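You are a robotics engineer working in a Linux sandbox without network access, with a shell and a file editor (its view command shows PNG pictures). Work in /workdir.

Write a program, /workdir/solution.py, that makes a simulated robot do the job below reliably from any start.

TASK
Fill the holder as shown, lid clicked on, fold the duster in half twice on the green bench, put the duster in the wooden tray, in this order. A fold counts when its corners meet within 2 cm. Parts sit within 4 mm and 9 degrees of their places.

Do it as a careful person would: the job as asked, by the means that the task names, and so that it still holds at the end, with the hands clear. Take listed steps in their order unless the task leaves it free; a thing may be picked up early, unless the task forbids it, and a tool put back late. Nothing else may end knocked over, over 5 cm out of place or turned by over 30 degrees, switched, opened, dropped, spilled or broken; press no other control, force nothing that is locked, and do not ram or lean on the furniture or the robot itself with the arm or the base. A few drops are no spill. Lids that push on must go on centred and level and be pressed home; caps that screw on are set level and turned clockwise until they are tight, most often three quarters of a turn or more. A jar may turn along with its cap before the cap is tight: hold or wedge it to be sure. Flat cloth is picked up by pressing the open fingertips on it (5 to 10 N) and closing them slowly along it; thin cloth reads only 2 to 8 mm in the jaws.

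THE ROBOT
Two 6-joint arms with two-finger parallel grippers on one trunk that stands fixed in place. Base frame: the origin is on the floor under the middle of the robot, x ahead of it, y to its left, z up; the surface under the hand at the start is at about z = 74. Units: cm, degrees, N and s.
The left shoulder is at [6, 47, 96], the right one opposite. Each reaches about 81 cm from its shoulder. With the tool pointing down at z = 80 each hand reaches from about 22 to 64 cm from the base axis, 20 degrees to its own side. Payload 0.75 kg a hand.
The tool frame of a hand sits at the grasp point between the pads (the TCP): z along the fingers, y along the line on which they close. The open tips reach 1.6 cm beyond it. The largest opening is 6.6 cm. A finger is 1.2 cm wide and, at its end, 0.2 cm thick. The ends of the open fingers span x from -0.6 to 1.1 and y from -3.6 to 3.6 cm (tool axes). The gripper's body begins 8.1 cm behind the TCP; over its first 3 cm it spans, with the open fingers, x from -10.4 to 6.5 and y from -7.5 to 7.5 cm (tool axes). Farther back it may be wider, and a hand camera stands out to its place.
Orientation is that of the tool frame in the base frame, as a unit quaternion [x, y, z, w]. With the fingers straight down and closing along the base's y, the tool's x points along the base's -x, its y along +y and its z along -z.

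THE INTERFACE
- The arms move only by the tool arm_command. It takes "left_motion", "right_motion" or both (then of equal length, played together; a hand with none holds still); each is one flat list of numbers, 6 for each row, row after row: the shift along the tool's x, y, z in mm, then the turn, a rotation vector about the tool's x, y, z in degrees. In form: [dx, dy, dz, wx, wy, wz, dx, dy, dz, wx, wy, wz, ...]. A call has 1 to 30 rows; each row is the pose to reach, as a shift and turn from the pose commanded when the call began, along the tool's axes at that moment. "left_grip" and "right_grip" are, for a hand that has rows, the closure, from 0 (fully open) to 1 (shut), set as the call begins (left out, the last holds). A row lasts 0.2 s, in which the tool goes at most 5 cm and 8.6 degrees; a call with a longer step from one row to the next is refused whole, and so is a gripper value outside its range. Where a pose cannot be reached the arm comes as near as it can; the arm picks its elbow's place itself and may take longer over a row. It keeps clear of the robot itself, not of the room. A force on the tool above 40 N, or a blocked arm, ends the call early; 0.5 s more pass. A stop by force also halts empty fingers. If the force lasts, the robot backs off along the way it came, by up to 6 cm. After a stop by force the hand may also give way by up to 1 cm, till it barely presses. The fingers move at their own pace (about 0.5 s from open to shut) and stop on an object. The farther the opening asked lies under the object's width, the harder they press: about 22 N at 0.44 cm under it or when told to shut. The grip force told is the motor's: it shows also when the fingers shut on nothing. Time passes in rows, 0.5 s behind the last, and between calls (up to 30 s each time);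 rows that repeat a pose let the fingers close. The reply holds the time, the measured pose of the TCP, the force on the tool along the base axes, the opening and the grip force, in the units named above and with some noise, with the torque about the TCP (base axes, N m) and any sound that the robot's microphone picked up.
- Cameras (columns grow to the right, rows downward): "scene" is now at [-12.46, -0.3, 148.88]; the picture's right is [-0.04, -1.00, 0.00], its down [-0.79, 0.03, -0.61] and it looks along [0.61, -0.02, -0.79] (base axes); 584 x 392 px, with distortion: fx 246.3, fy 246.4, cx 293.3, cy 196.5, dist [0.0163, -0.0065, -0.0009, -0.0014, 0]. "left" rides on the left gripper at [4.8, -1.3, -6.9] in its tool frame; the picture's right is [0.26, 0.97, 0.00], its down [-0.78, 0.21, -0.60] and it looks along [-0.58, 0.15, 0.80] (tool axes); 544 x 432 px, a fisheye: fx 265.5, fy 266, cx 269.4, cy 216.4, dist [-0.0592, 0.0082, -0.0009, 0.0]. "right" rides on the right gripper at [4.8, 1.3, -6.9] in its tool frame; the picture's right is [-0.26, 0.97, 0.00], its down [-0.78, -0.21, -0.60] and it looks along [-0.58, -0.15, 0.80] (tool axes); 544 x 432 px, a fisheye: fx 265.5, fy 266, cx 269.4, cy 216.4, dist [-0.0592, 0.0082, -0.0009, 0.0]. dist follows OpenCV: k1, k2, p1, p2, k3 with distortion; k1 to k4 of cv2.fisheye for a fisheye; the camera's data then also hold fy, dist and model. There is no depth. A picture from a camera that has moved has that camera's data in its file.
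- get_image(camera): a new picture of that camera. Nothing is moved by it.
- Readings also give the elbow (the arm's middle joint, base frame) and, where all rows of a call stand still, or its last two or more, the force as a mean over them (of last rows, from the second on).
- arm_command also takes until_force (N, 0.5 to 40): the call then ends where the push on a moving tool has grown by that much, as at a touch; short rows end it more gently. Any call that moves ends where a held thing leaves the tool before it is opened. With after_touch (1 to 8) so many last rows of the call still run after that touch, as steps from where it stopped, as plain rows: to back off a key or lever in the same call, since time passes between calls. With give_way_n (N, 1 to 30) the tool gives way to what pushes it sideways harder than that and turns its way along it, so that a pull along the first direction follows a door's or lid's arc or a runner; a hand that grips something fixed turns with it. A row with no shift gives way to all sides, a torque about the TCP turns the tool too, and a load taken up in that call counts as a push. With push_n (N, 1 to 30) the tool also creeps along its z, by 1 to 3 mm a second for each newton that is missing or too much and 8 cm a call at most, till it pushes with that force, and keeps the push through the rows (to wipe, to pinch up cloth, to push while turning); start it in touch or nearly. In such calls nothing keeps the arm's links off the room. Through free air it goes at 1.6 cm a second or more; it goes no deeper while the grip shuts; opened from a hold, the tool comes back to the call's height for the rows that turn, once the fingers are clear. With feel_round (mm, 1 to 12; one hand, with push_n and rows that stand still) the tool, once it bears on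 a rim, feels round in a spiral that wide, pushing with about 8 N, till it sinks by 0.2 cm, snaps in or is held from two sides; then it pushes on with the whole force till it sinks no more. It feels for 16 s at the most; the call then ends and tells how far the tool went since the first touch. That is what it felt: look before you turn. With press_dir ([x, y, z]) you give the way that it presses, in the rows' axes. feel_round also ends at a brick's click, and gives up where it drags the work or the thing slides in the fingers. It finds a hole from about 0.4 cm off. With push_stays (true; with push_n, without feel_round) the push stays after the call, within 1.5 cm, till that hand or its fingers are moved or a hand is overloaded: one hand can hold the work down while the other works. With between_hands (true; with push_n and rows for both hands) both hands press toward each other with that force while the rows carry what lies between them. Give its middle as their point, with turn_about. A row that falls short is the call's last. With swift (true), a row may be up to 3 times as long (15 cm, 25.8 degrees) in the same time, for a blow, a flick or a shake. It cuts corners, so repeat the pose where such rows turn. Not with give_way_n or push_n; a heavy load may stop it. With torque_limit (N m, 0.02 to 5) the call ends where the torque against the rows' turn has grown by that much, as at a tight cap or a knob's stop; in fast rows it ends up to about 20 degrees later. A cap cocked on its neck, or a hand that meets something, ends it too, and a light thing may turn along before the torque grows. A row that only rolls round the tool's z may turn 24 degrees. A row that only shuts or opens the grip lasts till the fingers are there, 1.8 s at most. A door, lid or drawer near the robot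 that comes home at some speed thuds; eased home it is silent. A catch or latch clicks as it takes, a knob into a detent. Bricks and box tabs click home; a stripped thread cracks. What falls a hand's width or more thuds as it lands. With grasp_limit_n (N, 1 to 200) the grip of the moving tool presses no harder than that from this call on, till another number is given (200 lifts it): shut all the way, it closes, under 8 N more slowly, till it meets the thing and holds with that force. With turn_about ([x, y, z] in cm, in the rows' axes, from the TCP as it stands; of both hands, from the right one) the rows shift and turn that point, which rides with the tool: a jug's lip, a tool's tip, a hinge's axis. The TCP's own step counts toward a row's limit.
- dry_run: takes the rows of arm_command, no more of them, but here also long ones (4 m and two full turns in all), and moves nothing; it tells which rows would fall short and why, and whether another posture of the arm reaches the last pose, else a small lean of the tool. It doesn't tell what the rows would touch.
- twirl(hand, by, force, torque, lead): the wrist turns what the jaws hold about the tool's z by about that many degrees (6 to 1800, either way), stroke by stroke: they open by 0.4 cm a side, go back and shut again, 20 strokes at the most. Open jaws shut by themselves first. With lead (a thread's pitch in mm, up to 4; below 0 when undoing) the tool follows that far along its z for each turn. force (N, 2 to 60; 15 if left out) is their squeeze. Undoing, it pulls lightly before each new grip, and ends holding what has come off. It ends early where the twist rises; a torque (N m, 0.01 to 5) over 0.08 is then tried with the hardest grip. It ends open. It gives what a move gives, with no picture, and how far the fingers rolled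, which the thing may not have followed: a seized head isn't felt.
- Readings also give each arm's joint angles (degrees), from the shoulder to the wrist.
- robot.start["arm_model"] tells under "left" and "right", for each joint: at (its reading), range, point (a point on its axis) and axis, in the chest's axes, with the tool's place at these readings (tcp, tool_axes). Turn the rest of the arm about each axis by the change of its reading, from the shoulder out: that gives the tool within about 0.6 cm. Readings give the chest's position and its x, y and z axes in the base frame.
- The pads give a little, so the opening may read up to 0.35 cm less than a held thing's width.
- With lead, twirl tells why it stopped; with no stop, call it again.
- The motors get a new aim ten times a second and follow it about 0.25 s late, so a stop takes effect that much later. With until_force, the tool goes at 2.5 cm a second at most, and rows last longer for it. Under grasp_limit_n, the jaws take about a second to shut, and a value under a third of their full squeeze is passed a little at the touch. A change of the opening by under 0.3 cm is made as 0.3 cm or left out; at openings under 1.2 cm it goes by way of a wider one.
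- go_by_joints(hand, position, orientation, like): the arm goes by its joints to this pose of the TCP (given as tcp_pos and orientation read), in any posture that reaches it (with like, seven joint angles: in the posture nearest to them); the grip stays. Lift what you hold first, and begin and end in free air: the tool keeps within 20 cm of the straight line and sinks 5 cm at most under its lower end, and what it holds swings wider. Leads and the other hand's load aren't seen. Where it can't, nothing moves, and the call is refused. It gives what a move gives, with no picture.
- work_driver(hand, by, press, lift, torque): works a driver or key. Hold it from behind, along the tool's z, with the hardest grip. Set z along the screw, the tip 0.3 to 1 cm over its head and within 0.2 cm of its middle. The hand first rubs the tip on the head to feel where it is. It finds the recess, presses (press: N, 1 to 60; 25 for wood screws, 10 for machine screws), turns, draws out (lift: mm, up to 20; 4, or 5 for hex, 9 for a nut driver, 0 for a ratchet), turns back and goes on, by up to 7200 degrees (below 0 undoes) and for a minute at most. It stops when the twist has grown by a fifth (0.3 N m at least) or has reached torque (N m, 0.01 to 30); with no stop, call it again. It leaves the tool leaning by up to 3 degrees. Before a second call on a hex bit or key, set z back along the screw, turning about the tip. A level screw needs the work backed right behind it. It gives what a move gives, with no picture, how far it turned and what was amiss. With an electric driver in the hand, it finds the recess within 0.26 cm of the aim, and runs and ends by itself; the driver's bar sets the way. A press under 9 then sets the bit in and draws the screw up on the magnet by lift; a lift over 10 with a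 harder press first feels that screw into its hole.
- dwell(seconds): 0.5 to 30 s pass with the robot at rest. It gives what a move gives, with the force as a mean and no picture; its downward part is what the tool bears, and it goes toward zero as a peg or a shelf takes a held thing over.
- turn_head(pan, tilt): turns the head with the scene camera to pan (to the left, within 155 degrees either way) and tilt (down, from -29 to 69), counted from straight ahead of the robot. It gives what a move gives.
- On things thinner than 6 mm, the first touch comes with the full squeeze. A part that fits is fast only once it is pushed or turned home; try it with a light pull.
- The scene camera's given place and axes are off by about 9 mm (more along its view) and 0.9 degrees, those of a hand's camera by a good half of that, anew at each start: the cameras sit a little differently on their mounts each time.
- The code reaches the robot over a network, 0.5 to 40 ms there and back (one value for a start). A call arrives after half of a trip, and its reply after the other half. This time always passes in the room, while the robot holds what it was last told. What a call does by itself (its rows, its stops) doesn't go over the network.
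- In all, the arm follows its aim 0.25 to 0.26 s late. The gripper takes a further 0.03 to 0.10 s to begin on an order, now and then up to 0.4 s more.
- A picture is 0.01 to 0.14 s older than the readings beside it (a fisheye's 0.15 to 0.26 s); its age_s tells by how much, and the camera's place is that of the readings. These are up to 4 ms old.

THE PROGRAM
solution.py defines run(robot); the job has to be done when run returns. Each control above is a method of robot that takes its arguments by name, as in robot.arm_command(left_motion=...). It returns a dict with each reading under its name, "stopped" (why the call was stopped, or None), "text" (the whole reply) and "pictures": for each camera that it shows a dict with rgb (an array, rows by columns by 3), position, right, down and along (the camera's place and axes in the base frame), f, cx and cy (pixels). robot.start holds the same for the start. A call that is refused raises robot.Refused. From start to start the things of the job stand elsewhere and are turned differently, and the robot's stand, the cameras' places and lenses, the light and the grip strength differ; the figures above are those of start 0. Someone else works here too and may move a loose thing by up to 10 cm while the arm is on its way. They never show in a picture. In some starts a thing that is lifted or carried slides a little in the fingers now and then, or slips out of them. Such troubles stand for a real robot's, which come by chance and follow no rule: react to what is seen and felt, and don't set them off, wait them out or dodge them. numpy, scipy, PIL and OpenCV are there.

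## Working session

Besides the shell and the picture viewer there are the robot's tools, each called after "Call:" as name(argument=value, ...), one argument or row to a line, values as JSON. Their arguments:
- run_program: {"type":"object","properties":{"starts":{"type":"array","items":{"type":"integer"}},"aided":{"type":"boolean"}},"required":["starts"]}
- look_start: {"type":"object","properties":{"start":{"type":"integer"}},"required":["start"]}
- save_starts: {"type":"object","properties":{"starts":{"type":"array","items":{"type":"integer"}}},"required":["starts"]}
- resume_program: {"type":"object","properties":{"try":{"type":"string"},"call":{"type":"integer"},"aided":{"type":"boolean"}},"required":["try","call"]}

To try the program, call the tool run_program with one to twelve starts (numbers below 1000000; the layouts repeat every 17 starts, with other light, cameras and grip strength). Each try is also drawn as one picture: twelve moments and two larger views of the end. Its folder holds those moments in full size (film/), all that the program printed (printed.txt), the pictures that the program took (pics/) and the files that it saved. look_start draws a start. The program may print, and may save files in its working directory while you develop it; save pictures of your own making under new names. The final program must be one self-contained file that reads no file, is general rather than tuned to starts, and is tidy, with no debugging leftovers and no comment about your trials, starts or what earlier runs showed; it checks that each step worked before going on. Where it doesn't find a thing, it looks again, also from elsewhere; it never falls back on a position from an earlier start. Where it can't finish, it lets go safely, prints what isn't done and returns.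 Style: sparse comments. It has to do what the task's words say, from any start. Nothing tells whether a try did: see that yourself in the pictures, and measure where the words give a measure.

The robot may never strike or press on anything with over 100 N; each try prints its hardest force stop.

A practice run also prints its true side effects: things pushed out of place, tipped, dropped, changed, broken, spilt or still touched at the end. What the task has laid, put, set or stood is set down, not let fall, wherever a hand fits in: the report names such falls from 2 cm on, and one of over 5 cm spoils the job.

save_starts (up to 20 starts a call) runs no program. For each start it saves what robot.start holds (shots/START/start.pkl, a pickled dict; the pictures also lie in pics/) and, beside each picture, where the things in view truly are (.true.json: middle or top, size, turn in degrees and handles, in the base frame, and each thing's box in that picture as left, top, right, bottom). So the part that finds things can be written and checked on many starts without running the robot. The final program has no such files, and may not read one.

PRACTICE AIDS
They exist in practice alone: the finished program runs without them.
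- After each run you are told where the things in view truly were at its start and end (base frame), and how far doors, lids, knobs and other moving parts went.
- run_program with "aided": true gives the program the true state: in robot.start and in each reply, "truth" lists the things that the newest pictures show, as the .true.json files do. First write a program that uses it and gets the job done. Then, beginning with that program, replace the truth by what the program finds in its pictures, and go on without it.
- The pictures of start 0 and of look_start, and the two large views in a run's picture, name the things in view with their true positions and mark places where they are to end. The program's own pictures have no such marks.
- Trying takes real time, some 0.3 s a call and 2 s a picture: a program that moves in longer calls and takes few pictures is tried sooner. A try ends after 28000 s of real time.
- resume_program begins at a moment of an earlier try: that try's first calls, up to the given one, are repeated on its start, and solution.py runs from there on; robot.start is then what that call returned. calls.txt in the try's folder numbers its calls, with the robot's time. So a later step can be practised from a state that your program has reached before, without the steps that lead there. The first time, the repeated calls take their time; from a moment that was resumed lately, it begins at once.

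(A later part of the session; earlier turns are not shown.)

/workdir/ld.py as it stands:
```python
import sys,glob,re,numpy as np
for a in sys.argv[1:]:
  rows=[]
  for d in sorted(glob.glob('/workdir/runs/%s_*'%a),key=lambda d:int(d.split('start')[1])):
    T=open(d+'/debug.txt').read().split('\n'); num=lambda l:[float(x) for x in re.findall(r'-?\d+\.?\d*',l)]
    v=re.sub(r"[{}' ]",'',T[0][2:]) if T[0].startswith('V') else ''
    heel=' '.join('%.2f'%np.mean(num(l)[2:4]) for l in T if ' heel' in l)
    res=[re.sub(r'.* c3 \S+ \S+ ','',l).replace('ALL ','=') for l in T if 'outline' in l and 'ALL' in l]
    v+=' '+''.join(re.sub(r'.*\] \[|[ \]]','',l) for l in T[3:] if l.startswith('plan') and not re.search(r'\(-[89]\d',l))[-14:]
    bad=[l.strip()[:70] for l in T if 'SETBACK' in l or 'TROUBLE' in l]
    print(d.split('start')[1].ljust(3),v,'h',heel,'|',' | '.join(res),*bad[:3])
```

Call:
run_program(
  starts=[52,53,54,55,56,57,58,59,60,61,62,63],
  aided=true,
)

```text
start 52: the program did not end by itself; ended at 537 s after 234 calls; force stops 0; side effects: none; picture: runs/129_start52/film.png
truly, at the start (base frame, cm): polish tin middle [43.2, 41.5, 76.1], turned 173.0 degrees; lemon oil bottle middle [53.6, 24.0, 78.7], turned 21.0 degrees; round wax brush middle [43.6, 18.5, 79.6], turned 106.0 degrees; pale filler stick middle [43.3, 31.1, 77.1], turned -120.0 degrees; dark filler stick middle [36.4, 28.2, 77.1], turned -25.0 degrees; red lid middle [35.8, 20.1, 74.6], turned -146.0 degrees; duster middle [55.4, -4.8, 74.0], its own corners [[37.5, 12.7, 74.1], [38.3, -21.7, 74.1], [72.5, -21.5, 74.1], [71.6, 12.8, 74.1]], 100% lying open; green bench top [70.0, -8.0, 74.0], turned -90.0 degrees; wooden tray top [57.9, -45.8, 74.5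], turned -88.0 degrees
truly, at the end (base frame, cm): polish tin middle [59.9, 33.7, 77.1], turned -133.0 degrees; lemon oil bottle middle [60.0, 26.9, 79.7], turned 65.0 degrees; round wax brush middle [60.1, 21.4, 80.6], turned 105.0 degrees; pale filler stick middle [58.0, 16.6, 78.1], turned -180.0 degrees; dark filler stick middle [62.1, 16.6, 78.1], turned -95.0 degrees; red lid middle [59.9, 33.7, 79.0], turned -87.0 degrees; duster middle [55.4, -4.8, 74.0], its own corners [[37.5, 12.7, 74.1], [38.3, -21.7, 74.1], [72.5, -21.5, 74.1], [71.6, 12.8, 74.1]], 100% lying open; green bench top [70.0, -8.0, 74.0], turned -90.0 degrees; wooden tray top [57.9, -45.8, 74.5], turned -88.0 degrees; wooden tray middle [57.9, -45.8, 75.5], turned -88.0 degrees

start 53: the program ran to its end; ended at 906 s after 402 calls; force stops 0; side effects: none; picture: runs/129_start53/film.png
truly, at the start (base frame, cm): polish tin middle [53.2, 21.0, 76.1], turned 99.0 degrees; lemon oil bottle middle [38.3, 22.6, 78.7], turned 89.0 degrees; round wax brush middle [40.6, 45.1, 79.6], turned -74.0 degrees; pale filler stick middle [47.9, 21.5, 77.1], turned 169.0 degrees; dark filler stick middle [48.9, 38.5, 77.1], turned 12.0 degrees; red lid middle [37.9, 31.0, 74.6], turned 60.0 degrees; duster middle [56.7, -9.5, 74.0], its own corners [[38.9, 8.1, 74.1], [39.5, -26.3, 74.1], [73.6, -26.3, 74.1], [73.1, 8.0, 74.1]], 100% lying open; green bench top [70.0, -8.0, 74.0], turned -90.0 degrees; wooden tray top [47.2, -46.2, 74.5], turned -80.0 degrees; wooden tray middle [47.2, -46.2, 75.5], turned -80.0 degrees
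truly, at the end (base frame, cm): polish tin middle [60.1, 33.6, 77.1], turned -172.0 degrees; lemon oil bottle middle [59.9, 26.8, 79.7], turned 138.0 degrees; round wax brush middle [60.1, 21.3, 80.6], turned -74.0 degrees; pale filler stick middle [58.0, 16.6, 78.1], turned 90.0 degrees; dark filler stick middle [62.2, 16.6, 78.1], turned 0.0 degrees; red lid middle [60.1, 33.6, 78.8], turned 115.0 degrees; duster middle [44.6, -45.1, 75.2], its own corners [[50.1, -35.0, 74.6], [50.2, -35.9, 74.8], [50.0, -34.4, 74.6], [48.6, -35.5, 74.7]], 27% lying open; green bench top [70.0, -8.0, 74.0], turned -90.0 degrees; wooden tray top [47.2, -46.2, 74.5], turned -80.0 degrees; wooden tray middle [47.2, -46.2, 75.5], turned -80.0 degrees

start 54: the program ran to its end; ended at 810 s after 343 calls; force stops 0; side effects: none; picture: runs/129_start54/film.png
truly, at the start (base frame, cm): polish tin middle [36.4, 29.0, 76.1], turned -5.0 degrees; lemon oil bottle middle [26.7, 48.6, 78.7], turned 24.0 degrees; round wax brush middle [24.7, 40.5, 79.6], turned -137.0 degrees; pale filler stick middle [30.2, 33.5, 77.1], turned -83.0 degrees; dark filler stick middle [39.6, 57.8, 77.1], turned -53.0 degrees; red lid middle [27.3, 26.4, 74.6], turned 106.0 degrees; duster middle [39.9, 1.3, 74.0], its own corners [[20.8, 17.4, 74.1], [24.0, -16.8, 74.1], [58.1, -14.2, 74.1], [54.8, 20.0, 74.1]], 100% lying open; green bench top [60.0, 2.0, 74.0], turned -90.0 degrees; wooden tray top [47.4, -35.8, 74.5], turned -75.0 degrees; wooden tray middle [47.4, -35.8, 75.5], turned -75.0 degrees
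truly, at the end (base frame, cm): polish tin middle [50.1, 43.7, 77.1], turned 44.0 degrees; lemon oil bottle middle [50.1, 36.8, 79.7], turned 75.0 degrees; round wax brush middle [50.1, 31.4, 80.6], turned -86.0 degrees; pale filler stick middle [48.0, 26.7, 78.1], turned 0.0 degrees; dark filler stick middle [52.1, 26.6, 78.1], turned -3.0 degrees; red lid middle [50.1, 43.7, 78.8], turned 156.0 degrees; duster middle [45.2, -34.8, 74.9], its own corners [[50.9, -24.2, 74.6], [49.3, -25.0, 74.9], [49.0, -24.1, 74.8], [49.8, -24.3, 74.7]], 28% lying open; green bench top [60.0, 2.0, 74.0], turned -90.0 degrees; wooden tray top [47.4, -35.8, 74.5], turned -75.0 degrees; wooden tray middle [47.4, -35.8, 75.5], turned -75.0 degrees

start 55: the program ran to its end; ended at 754 s after 335 calls; force stops 0; side effects: none; picture: runs/129_start55/film.png
truly, at the start (base frame, cm): polish tin middle [45.1, 20.2, 76.1], turned 174.0 degrees; lemon oil bottle middle [28.3, 36.7, 78.7], turned 114.0 degrees; round wax brush middle [55.0, 48.4, 79.6], turned 48.0 degrees; pale filler stick middle [42.3, 38.7, 77.1], turned -110.0 degrees; dark filler stick middle [47.3, 27.7, 77.1], turned 65.0 degrees; red lid middle [36.2, 23.6, 74.6], turned 104.0 degrees; duster middle [43.7, -6.0, 74.0], its own corners [[26.7, 12.4, 74.1], [25.7, -22.0, 74.1], [59.9, -23.6, 74.1], [60.7, 10.7, 74.1]], 100% lying open; green bench top [65.0, -3.0, 74.0], turned -90.0 degrees; wooden tray top [55.1, -39.1, 74.5], turned -94.0 degrees; leaflet middle [82.2, 36.4, 87.3], turned -107.0 degrees
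truly, at the end (base frame, cm): polish tin middle [55.0, 38.5, 77.1], turned -135.0 degrees; lemon oil bottle middle [55.1, 31.8, 79.7], turned 164.0 degrees; round wax brush middle [55.1, 26.4, 80.6], turned 98.0 degrees; pale filler stick middle [53.0, 21.6, 78.1], turned -91.0 degrees; dark filler stick middle [57.2, 21.6, 78.1], turned 90.0 degrees; red lid middle [55.0, 38.5, 78.8], turned 155.0 degrees; duster middle [55.9, -38.7, 75.1], its own corners [[65.3, -31.8, 74.6], [63.7, -32.2, 74.9], [63.8, -31.0, 74.7], [64.3, -31.2, 74.7]], 26% lying open; green bench top [65.0, -3.0, 74.0], turned -90.0 degrees; wooden tray top [55.1, -39.1, 74.5], turned -94.0 degrees; wooden tray middle [55.1, -39.1, 75.5], turned -94.0 degrees

start 56: the program ran to its end; ended at 847 s after 355 calls; force stops 0; side effects: none; picture: runs/129_start56/film.png
truly, at the start (base frame, cm): polish tin middle [44.1, 8.6, 76.1], turned 127.0 degrees; lemon oil bottle middle [52.2, 24.5, 78.7], turned 74.0 degrees; round wax brush middle [38.4, 35.4, 79.6], turned 77.0 degrees; pale filler stick middle [51.1, 16.3, 77.1], turned -40.0 degrees; dark filler stick middle [38.1, 15.2, 77.1], turned -160.0 degrees; red lid middle [41.0, 26.1, 74.6], turned -126.0 degrees; duster middle [49.4, -19.0, 74.0], its own corners [[32.3, -0.7, 74.1], [31.5, -35.0, 74.1], [65.6, -36.5, 74.1], [66.5, -2.2, 74.1]], 100% lying open; green bench top [70.0, -18.0, 74.0], turned -90.0 degrees; wooden tray top [45.8, -51.6, 74.5], turned -97.0 degrees
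truly, at the end (base frame, cm): polish tin middle [60.0, 23.5, 77.1], turned 116.0 degrees; lemon oil bottle middle [60.1, 16.8, 79.7], turned 53.0 degrees; round wax brush middle [60.1, 11.3, 80.6], turned -23.0 degrees; pale filler stick middle [57.8, 6.6, 78.1], turned -90.0 degrees; dark filler stick middle [62.2, 6.6, 78.1], turned -180.0 degrees; red lid middle [60.0, 23.5, 79.0], turned -126.0 degrees; duster middle [44.7, -51.3, 75.1], its own corners [[54.1, -43.7, 74.6], [52.1, -43.9, 74.9], [52.7, -43.2, 74.8], [53.0, -43.2, 74.7]], 25% lying open; green bench top [70.0, -18.0, 74.0], turned -90.0 degrees; wooden tray top [45.8, -51.6, 74.5], turned -97.0 degrees; wooden tray middle [45.8, -51.6, 75.5], turned -97.0 degrees
TROUBLE the dark stick does not stay in its place

start 57: the program ran to its end; ended at 838 s after 367 calls; force stops 0; side effects: none; picture: runs/129_start57/film.png
truly, at the start (base frame, cm): polish tin middle [36.8, 20.0, 76.1], turned -139.0 degrees; lemon oil bottle middle [41.0, 50.0, 78.7], turned -65.0 degrees; round wax brush middle [36.8, 40.2, 79.6], turned -2.0 degrees; pale filler stick middle [35.2, 29.8, 77.1], turned 56.0 degrees; dark filler stick middle [26.9, 17.9, 77.1], turned 130.0 degrees; red lid middle [44.6, 35.4, 74.6], turned -28.0 degrees; duster middle [49.3, -4.4, 74.0], its own corners [[32.7, 14.3, 74.1], [31.0, -20.0, 74.1], [65.1, -22.3, 74.1], [66.8, 12.0, 74.1]], 100% lying open; green bench top [65.0, -3.0, 74.0], turned -90.0 degrees; wooden tray top [52.8, -41.4, 74.5], turned -63.0 degrees
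truly, at the end (base frame, cm): polish tin middle [55.1, 38.7, 77.1], turned -89.0 degrees; lemon oil bottle middle [55.1, 31.8, 79.7], turned -14.0 degrees; round wax brush middle [55.1, 26.4, 80.6], turned 48.0 degrees; pale filler stick middle [53.0, 21.6, 78.1], turned 91.0 degrees; dark filler stick middle [57.1, 21.6, 78.1], turned 177.0 degrees; red lid middle [55.1, 38.7, 79.0], turned 30.0 degrees; duster middle [50.3, -40.7, 75.0], its own corners [[51.7, -29.3, 74.6], [53.1, -30.3, 74.8], [51.8, -28.9, 74.7], [50.7, -29.6, 74.6]], 27% lying open; green bench top [65.0, -3.0, 74.0], turned -90.0 degrees; wooden tray top [52.8, -41.4, 74.5], turned -63.0 degrees; wooden tray middle [52.8, -41.4, 75.5], turned -63.0 degrees

start 58: the program did not end by itself; ended at 96 s after 37 calls; force stops 0; side effects: none; picture: runs/129_start58/film.png
truly, at the start (base frame, cm): polish tin middle [41.7, 12.3, 76.1], turned 31.0 degrees; lemon oil bottle middle [36.5, 31.3, 78.7], turned -80.0 degrees; round wax brush middle [49.4, 38.6, 79.6], turned 31.0 degrees; pale filler stick middle [48.8, 17.7, 77.1], turned -63.0 degrees; dark filler stick middle [40.7, 42.2, 77.1], turned 78.0 degrees; red lid middle [29.4, 21.4, 74.6], turned -35.0 degrees; duster middle [45.6, -12.7, 74.0], its own corners [[30.1, 7.0, 74.1], [26.4, -27.2, 74.1], [60.3, -31.5, 74.1], [64.0, 2.6, 74.1]], 100% lying open; green bench top [65.0, -13.0, 74.0], turned -90.0 degrees; wooden tray top [41.0, -50.3, 74.5], turned -83.0 degrees; leaflet middle [76.7, 17.8, 87.3], turned -96.0 degrees
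truly, at the end (base frame, cm): polish tin middle [41.7, 12.3, 76.1], turned 31.0 degrees; lemon oil bottle middle [36.5, 31.3, 78.7], turned -80.0 degrees; round wax brush middle [49.4, 38.6, 79.6], turned 31.0 degrees; pale filler stick middle [48.8, 17.7, 77.1], turned -63.0 degrees; dark filler stick middle [40.7, 42.2, 77.1], turned 78.0 degrees; red lid middle [29.4, 21.4, 74.6], turned -35.0 degrees; duster middle [45.6, -12.7, 74.0], its own corners [[30.1, 7.0, 74.1], [26.4, -27.2, 74.1], [60.3, -31.5, 74.1], [64.0, 2.6, 74.1]], 100% lying open; green bench top [65.0, -13.0, 74.0], turned -90.0 degrees; wooden tray top [41.0, -50.3, 74.5], turned -83.0 degrees; wooden tray middle [41.0, -50.3, 75.5], turned -83.0 degrees

start 59: the program did not end by itself; ended at 94 s after 37 calls; force stops 0; side effects: none; picture: runs/129_start59/film.png
truly, at the start (base frame, cm): polish tin middle [40.7, 20.7, 76.1], turned -104.0 degrees; lemon oil bottle middle [41.3, 39.5, 78.7], turned -97.0 degrees; round wax brush middle [49.6, 29.5, 79.6], turned 103.0 degrees; pale filler stick middle [37.8, 32.3, 77.1], turned 117.0 degrees; dark filler stick middle [56.9, 46.0, 77.1], turned -82.0 degrees; red lid middle [29.5, 40.2, 74.6], turned 76.0 degrees; duster middle [47.6, -4.9, 74.0], its own corners [[30.5, 13.4, 74.1], [29.7, -20.9, 74.1], [63.8, -22.4, 74.1], [64.6, 11.8, 74.1]], 100% lying open; green bench top [65.0, -3.0, 74.0], turned -90.0 degrees; wooden tray top [55.9, -43.3, 74.5], turned -63.0 degrees
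truly, at the end (base frame, cm): polish tin middle [40.7, 20.7, 76.1], turned -104.0 degrees; lemon oil bottle middle [41.3, 39.5, 78.7], turned -97.0 degrees; round wax brush middle [49.6, 29.5, 79.6], turned 103.0 degrees; pale filler stick middle [37.8, 32.3, 77.1], turned 117.0 degrees; dark filler stick middle [56.9, 46.0, 77.1], turned -82.0 degrees; red lid middle [29.5, 40.2, 74.6], turned 76.0 degrees; duster middle [47.6, -4.9, 74.0], its own corners [[30.5, 13.4, 74.1], [29.7, -20.9, 74.1], [63.8, -22.4, 74.1], [64.6, 11.8, 74.1]], 100% lying open; green bench top [65.0, -3.0, 74.0], turned -90.0 degrees; wooden tray top [55.9, -43.3, 74.5], turned -63.0 degrees; wooden tray middle [55.9, -43.3, 75.5], turned -63.0 degrees

start 60: the simulator could not run this start; take another

start 61: the program did not end by itself; ended at 95 s after 37 calls; force stops 0; side effects: none; picture: runs/129_start61/film.png
truly, at the start (base frame, cm): polish tin middle [39.9, 10.6, 76.1], turned 103.0 degrees; lemon oil bottle middle [42.5, 20.4, 78.7], turned 161.0 degrees; round wax brush middle [31.6, 20.5, 79.6], turned 103.0 degrees; pale filler stick middle [33.5, 12.0, 77.1], turned -106.0 degrees; dark filler stick middle [31.2, 25.6, 77.1], turned -178.0 degrees; red lid middle [32.7, 31.7, 74.6], turned -170.0 degrees; duster middle [47.2, -11.3, 74.0], its own corners [[31.1, 7.9, 74.1], [28.5, -26.4, 74.1], [62.5, -29.7, 74.1], [65.1, 4.6, 74.1]], 100% lying open; green bench top [65.0, -13.0, 74.0], turned -90.0 degrees; wooden tray top [47.5, -51.8, 74.5], turned -89.0 degrees
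truly, at the end (base frame, cm): polish tin middle [39.9, 10.6, 76.1], turned 103.0 degrees; lemon oil bottle middle [42.5, 20.4, 78.7], turned 161.0 degrees; round wax brush middle [31.6, 20.5, 79.6], turned 103.0 degrees; pale filler stick middle [33.5, 12.0, 77.1], turned -106.0 degrees; dark filler stick middle [31.2, 25.6, 77.1], turned -178.0 degrees; red lid middle [32.7, 31.7, 74.6], turned -170.0 degrees; duster middle [47.2, -11.3, 74.0], its own corners [[31.1, 7.9, 74.1], [28.5, -26.4, 74.1], [62.5, -29.7, 74.1], [65.1, 4.6, 74.1]], 100% lying open; green bench top [65.0, -13.0, 74.0], turned -90.0 degrees; wooden tray top [47.5, -51.8, 74.5], turned -89.0 degrees; wooden tray middle [47.5, -51.8, 75.5], turned -89.0 degrees

start 62: the program ran to its end; ended at 860 s after 347 calls; force stops 0; side effects: none; picture: runs/129_start62/film.png
truly, at the start (base frame, cm): polish tin middle [35.1, 24.8, 76.1], turned 22.0 degrees; lemon oil bottle middle [48.4, 53.8, 78.7], turned 93.0 degrees; round wax brush middle [30.6, 33.6, 79.6], turned 143.0 degrees; pale filler stick middle [44.1, 39.8, 77.1], turned 136.0 degrees; dark filler stick middle [49.9, 26.8, 77.1], turned 64.0 degrees; red lid middle [42.7, 46.4, 74.6], turned 31.0 degrees; duster middle [42.2, 2.1, 74.0], its own corners [[24.9, 20.2, 74.1], [24.5, -14.1, 74.1], [58.6, -15.2, 74.1], [59.1, 19.1, 74.1]], 100% lying open; green bench top [65.0, 2.0, 74.0], turned -90.0 degrees; wooden tray top [51.3, -38.0, 74.5], turned -67.0 degrees; leaflet middle [70.9, 42.9, 87.3], turned -92.0 degrees; wooden tray middle [51.3, -38.0, 75.5], turned -67.0 degrees
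truly, at the end (base frame, cm): polish tin middle [55.1, 43.6, 77.1], turned 45.0 degrees; lemon oil bottle middle [55.1, 36.8, 79.7], turned 143.0 degrees; round wax brush middle [55.0, 31.3, 80.6], turned -171.0 degrees; pale filler stick middle [52.9, 26.7, 78.1], turned 180.0 degrees; dark filler stick middle [57.1, 26.7, 78.1], turned 91.0 degrees; red lid middle [55.1, 43.6, 78.8], turned 72.0 degrees; duster middle [49.0, -37.6, 74.9], its own corners [[52.9, -26.9, 74.6], [50.1, -27.3, 74.9], [53.5, -26.4, 74.7], [53.1, -26.5, 74.7]], 29% lying open; green bench top [65.0, 2.0, 74.0], turned -90.0 degrees; wooden tray top [51.3, -38.0, 74.5], turned -67.0 degrees; wooden tray middle [51.3, -38.0, 75.5], turned -67.0 degrees

start 63: the program ran to its end; ended at 745 s after 316 calls; force stops 0; side effects: none; picture: runs/129_start63/film.png
truly, at the start (base frame, cm): polish tin middle [27.4, 36.7, 76.1], turned -134.0 degrees; lemon oil bottle middle [26.7, 26.8, 78.7], turned 75.0 degrees; round wax brush middle [38.6, 44.1, 79.6], turned 120.0 degrees; pale filler stick middle [32.4, 51.0, 77.1], turned -79.0 degrees; dark filler stick middle [37.2, 35.7, 77.1], turned 15.0 degrees; red lid middle [31.7, 19.6, 74.6], turned 16.0 degrees; duster middle [40.2, -0.9, 74.0], its own corners [[23.2, 17.5, 74.1], [22.2, -16.9, 74.1], [56.4, -18.5, 74.1], [57.2, 15.8, 74.1]], 100% lying open; green bench top [60.0, -3.0, 74.0], turned -90.0 degrees; wooden tray top [51.3, -44.4, 74.5], turned -96.0 degrees
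truly, at the end (base frame, cm): polish tin middle [49.9, 38.5, 77.1], turned -81.0 degrees; lemon oil bottle middle [50.1, 31.8, 79.7], turned 124.0 degrees; round wax brush middle [49.9, 26.5, 80.6], turned 169.0 degrees; pale filler stick middle [48.0, 21.5, 78.1], turned 0.0 degrees; dark filler stick middle [52.1, 21.6, 78.1], turned 88.0 degrees; red lid middle [49.9, 38.5, 79.0], turned 36.0 degrees; duster middle [51.0, -44.9, 74.9], its own corners [[59.9, -36.5, 74.6], [58.1, -36.4, 74.9], [57.9, -36.2, 74.8], [58.4, -36.2, 74.7]], 27% lying open; green bench top [60.0, -3.0, 74.0], turned -90.0 degrees; wooden tray top [51.3, -44.4, 74.5], turned -96.0 degrees; wooden tray middle [51.3, -44.4, 75.5], turned -96.0 degrees
```

```bash
cd /workdir; free -m; cat /sys/fs/cgroup/memory.max /sys/fs/cgroup/memory.peak /sys/fs/cgroup/memory.events 2>/dev/null; for s in 52 58 59 61; do echo == $s; tail -3 runs/129_start$s/printed.txt; tail -3 runs/129_start$s/debug.txt | cut -c1-150; ls runs/129_start$s; done; grep -h "pushed\|^time" runs/129_start*/debug.txt | cut -c1-120; df -h /workdir | tail -1
```

```text
               total        used        free      shared  buff/cache   available
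Mem:            3984         383        3114          13         732        3601
Swap:              0           0           0
== 52
  seated bottle 0.92 0.17 [-0.05  0.08  0.13] [-0.42 -0.07] #234 true [0.  0.1 1. ] tilt 0
  seated brush 0.87 0.36 [ 0.09 -0.1  -0.28] [1.49 1.65] #234 true [0.1 0.  1. ] tilt 0
  seated dark stick 0.0 0.0 [0. 0. 0.] [0. 0.] #234 true [0. 0. 1.] tilt 0
calls.txt
debug.txt
film
film.png
pics
printed.txt
solution.py
== 58
  refine tin 0.84 0.67 438 [41.96 12.02 74.26] 0.0
  refine lid 0.87 0.77 463 [29.77 21.21 74.15] -0.0
  rim 0.01
calls.txt
debug.txt
film
film.png
pics
printed.txt
solution.py
== 59
  refine tin 0.85 0.69 368 [40.87 21.15 74.23] -0.0
  refine lid 0.86 0.84 353 [29.53 40.59 74.03] -0.0
  rim 0.01
calls.txt
debug.txt
film
film.png
pics
printed.txt
solution.py
== 61
  refine lid 0.81 0.85 352 [31.92 31.9  74.11] -0.0
  rim 0.02
  refine bottle 0.65 0.93 774 [41.87 20.57 74.  ] 0.0
calls.txt
debug.txt
film
film.png
pics
printed.txt
solution.py
  pushed 14 [-5.26  1.41 12.05] [0.51 0.06 0.23] #119 true [0.2 0.1 4.4] tilt 1
  pushed 14 [-5.9   0.71 11.89] [ 0.41 -0.03  0.13] #106 true [0.2 0.  4.3] tilt 2
time 1348.64
time 1687.65
  pushed 14 [-4.99  0.19 12.76] [ 0.42 -0.11 -0.04] #109 true [0.2 0.1 4.2] tilt 0
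time 1300.7
time 1597.13
  pushed 14 [-5.6   1.03 12.36] [ 0.48 -0.1  -0.03] #97 true [ 0.2 -0.2  4.3] tilt 1
time 1308.7
time 1642.23
  pushed 14 [-6.37  2.8  10.93] [ 0.17 -0.04  0.36] #101 true [ 0.1 -0.2  4.4] tilt 0
time 1411.11
time 1710.68
  pushed 14 [-6.61  0.59 12.58] [0.09 0.   0.13] #91 true [0.1 0.1 4.4] tilt 0
time 1310.17
time 1608.71
  pushed 14 [-6.66  0.21 12.33] [ 0.29 -0.12  0.17] #110 true [0.2 0.  4.3] tilt 1
time 1317.12
time 1666.44
  pushed 14 [-3.91  1.3  13.54] [ 0.41 -0.02  0.24] #102 true [ 0.2 -0.2  4.4] tilt 0
time 1163.24
time 1559.78
/dev/vda        252G   18G   64G  22% /
```

```bash
cd /workdir; wc -l src/{core,vision,survey,cell,fill,cloth,fold,main,dev}.py; python ld.py 129; tail -40 runs/129_start57/debug.txt | cut -c1-200
```

```text
   300 src/core.py
   553 src/vision.py
   101 src/survey.py
   272 src/cell.py
   345 src/fill.py
    99 src/cloth.py
   462 src/fold.py
    50 src/main.py
    92 src/dev.py
  2274 total
52    h  |  SETBACK the parts no longer stand where they stood # 44 6.61
53   0)(0,15),(0,0) h 0.65 0.30 | x 0.1 -0.6 -0.7 y 1.6 0.7 2.1 =2.2 | x 0 0.9 -0.6 y 1.6 1.4 1.7 =1.8 SETBACK the parts no longer stand where they stood # 251 3.31
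54   (2,15),(2,0) h 0.35 | x 0.3 -0.5 -0.7 y 0.8 -0.3 -0.2 =1.4 | x 0.3 0.5 -0.5 y 1.1 -0.7 -0.7 =1.9 SETBACK the parts no longer stand where they stood # 70 6.57
55   (0,20),(0,0) h 0.30 | x 0.6 0.8 -0.2 y 1.2 0.6 -0.1 =1.5 | x 0.5 1.0 -0.2 y 1.0 -0.5 -0.5 =1.7
56   0)(1,20),(1,0) h 0.40 | x 0.4 0.2 -0.3 y 1.2 -0.2 0.4 =1.4 | x 0.5 0.7 0 y 1.1 -0.9 -0.3 =2.0 TROUBLE the dark stick does not stay in its place
57   (1,20),(1,0) h 0.35 | x 0.4 0.9 -0.1 y 1.0 1.9 1.8 =2.1 | x 0.4 2.0 0.1 y 1.0 1.5 1.3 =2.5 SETBACK the pale stick is not held as it should be # 217 0.0
58    h  | 
59    h  | 
60    h  |  SETBACK the tin is not held as it should be # 49 2.99
61    h  | 
62   (1,15),(1,0) h -0.26 | x 0.1 -0.6 0 y -0.6 -2.6 0.5 =3.2 | x 0.3 -0.7 0.1 y -0.4 -3.0 0.4 =3.5 SETBACK the parts no longer stand where they stood # 47 6.6
63   (1,15),(1,0) h 0.50 | x 0.5 0 -0.6 y 1.5 0.8 0.3 =1.6 | x 0.4 0.2 0 y 1.5 -0.3 -0.5 =2.0
  seated pale stick 1.0 0.28 [0.01 0.1  0.03] [ 0.45 -1.05] #257 true [0.1 0.  1. ] tilt 0
  seated lid 0.77 0.41 [ 0.06 -0.02  0.04] [-1.08 -0.16] #265 true [0.1 0.1 4.4] tilt 0
  seated bottle 0.91 0.18 [0.   0.03 0.02] [ 0.41 -0.11] #265 true [0.1 0.  1. ] tilt 0
  seated brush 0.81 0.37 [ 0.03 -0.12 -0.31] [1.67 2.01] #265 true [0.1 0.  1. ] tilt 0
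  seated dark stick 0.96 0.24 [ 0.01 -0.03  0.  ] [-0.05  0.33] #265 true [0. 0. 1.] tilt 0
  seated pale stick 1.0 0.17 [ 0.04 -0.02  0.04] [0.08 0.48] #265 true [0.1 0.  1. ] tilt 0
state filled.pkl 267
time 1310.17
  tray 1.0
269 outline area 1179 ext 33.7 34.1 c3 66.8 12.0 c0 -34.1 2.3 c1-2 -34.1 2.3 c2 -1.7 -34.3
plan [0. 0. 0.] [30.85 -5.5  74.  ] [(-94, 0), (86, 0)]
  rim [49.94 12.59] ends 2 0.17
  rim [ 48.17 -21.46] ends 2 0.11
   bear 1 [-0.13  0.14  0.2 ] tilt -0.19 F [-2.07  1.65  6.16]
   bear 0 [0.   0.09 0.23] tilt 0.01 F [-0.69 -0.51  7.57]
287 pinched c3 64.5 12.1 c0 -29.7 2.1 c1-2 -29.6 2.0 c2 -1.6 -34.3 w 0.2 0.15
291 hanging c3 21.8 11.5 c0 -0.4 0.7 c1-2 -0.2 0.7 c2 -0.8 -34.3 w 0.2 0.15
  tray 1.0
303 outline area 614 ext 17.0 34.1 c3 30.3 11.7 c0 -0.2 0.7 c1-2 0 0.6 c2 -0.3 -34.3
plan [0. 0. 0.] [29.8 -8.  74. ] [(1, 20), (1, 0)]
  rim [29.27 -5.22] ends 2 1.12
  rim [46.75 -5.31] ends 2 0.26
  band [0.14 0.07] [1.52 1.77]
   bear 0 [-0.05 -0.06  0.41] tilt -0.04 F [-0.39  0.25  7.05]
  heel [-1.2  -1.44] [0.31 0.39] 0.31
   bear 0 [-0.17 -0.08  0.27] tilt 0.05 F [-1.7  -1.    8.73]
324 pinched c3 30 9.8 c0 0.2 0.7 c1-2 0 0.7 c2 -0.4 -30 w 0.55 0.26
  lifted 0.07 [ 0.01  0.08 -1.23]
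329 hanging c3 22.3 -1.4 x 0.1 -1.7 -1.7 y 0.4 0.1 0.2 z 0.4 1.2 -0.1 ALL 2.1 w 0.29 0.18
  tray 1.0
341 outline area 324 ext 17.6 16.3 c3 29.3 -1.9 x 0.4 0.9 -0.1 y 1.0 1.9 1.8 ALL 2.1
state f2.pkl 342
inside 47.04 [-14.67  32.95] -24.59
tow [38.06 -8.25 74.  ] 8.32 [(93, 25)] 28.0
357 gripped c3 29.4 -2.0 x 0.4 1.4 0 y 1.1 1.9 1.8 ALL 2.4 w 3.28 0.18
360 towed c3 50.7 -29.6 x 0.5 2.1 0.2 y 0.9 1.4 1.2 ALL 2.5
  tray 1.0
367 outline area 295 ext 14.8 16.6 c3 50.7 -29.6 x 0.4 2.0 0.1 y 1.0 1.5 1.3 ALL 2.5
inside 10.0 [-0.82 -0.86] 4.51
time 1608.71
```

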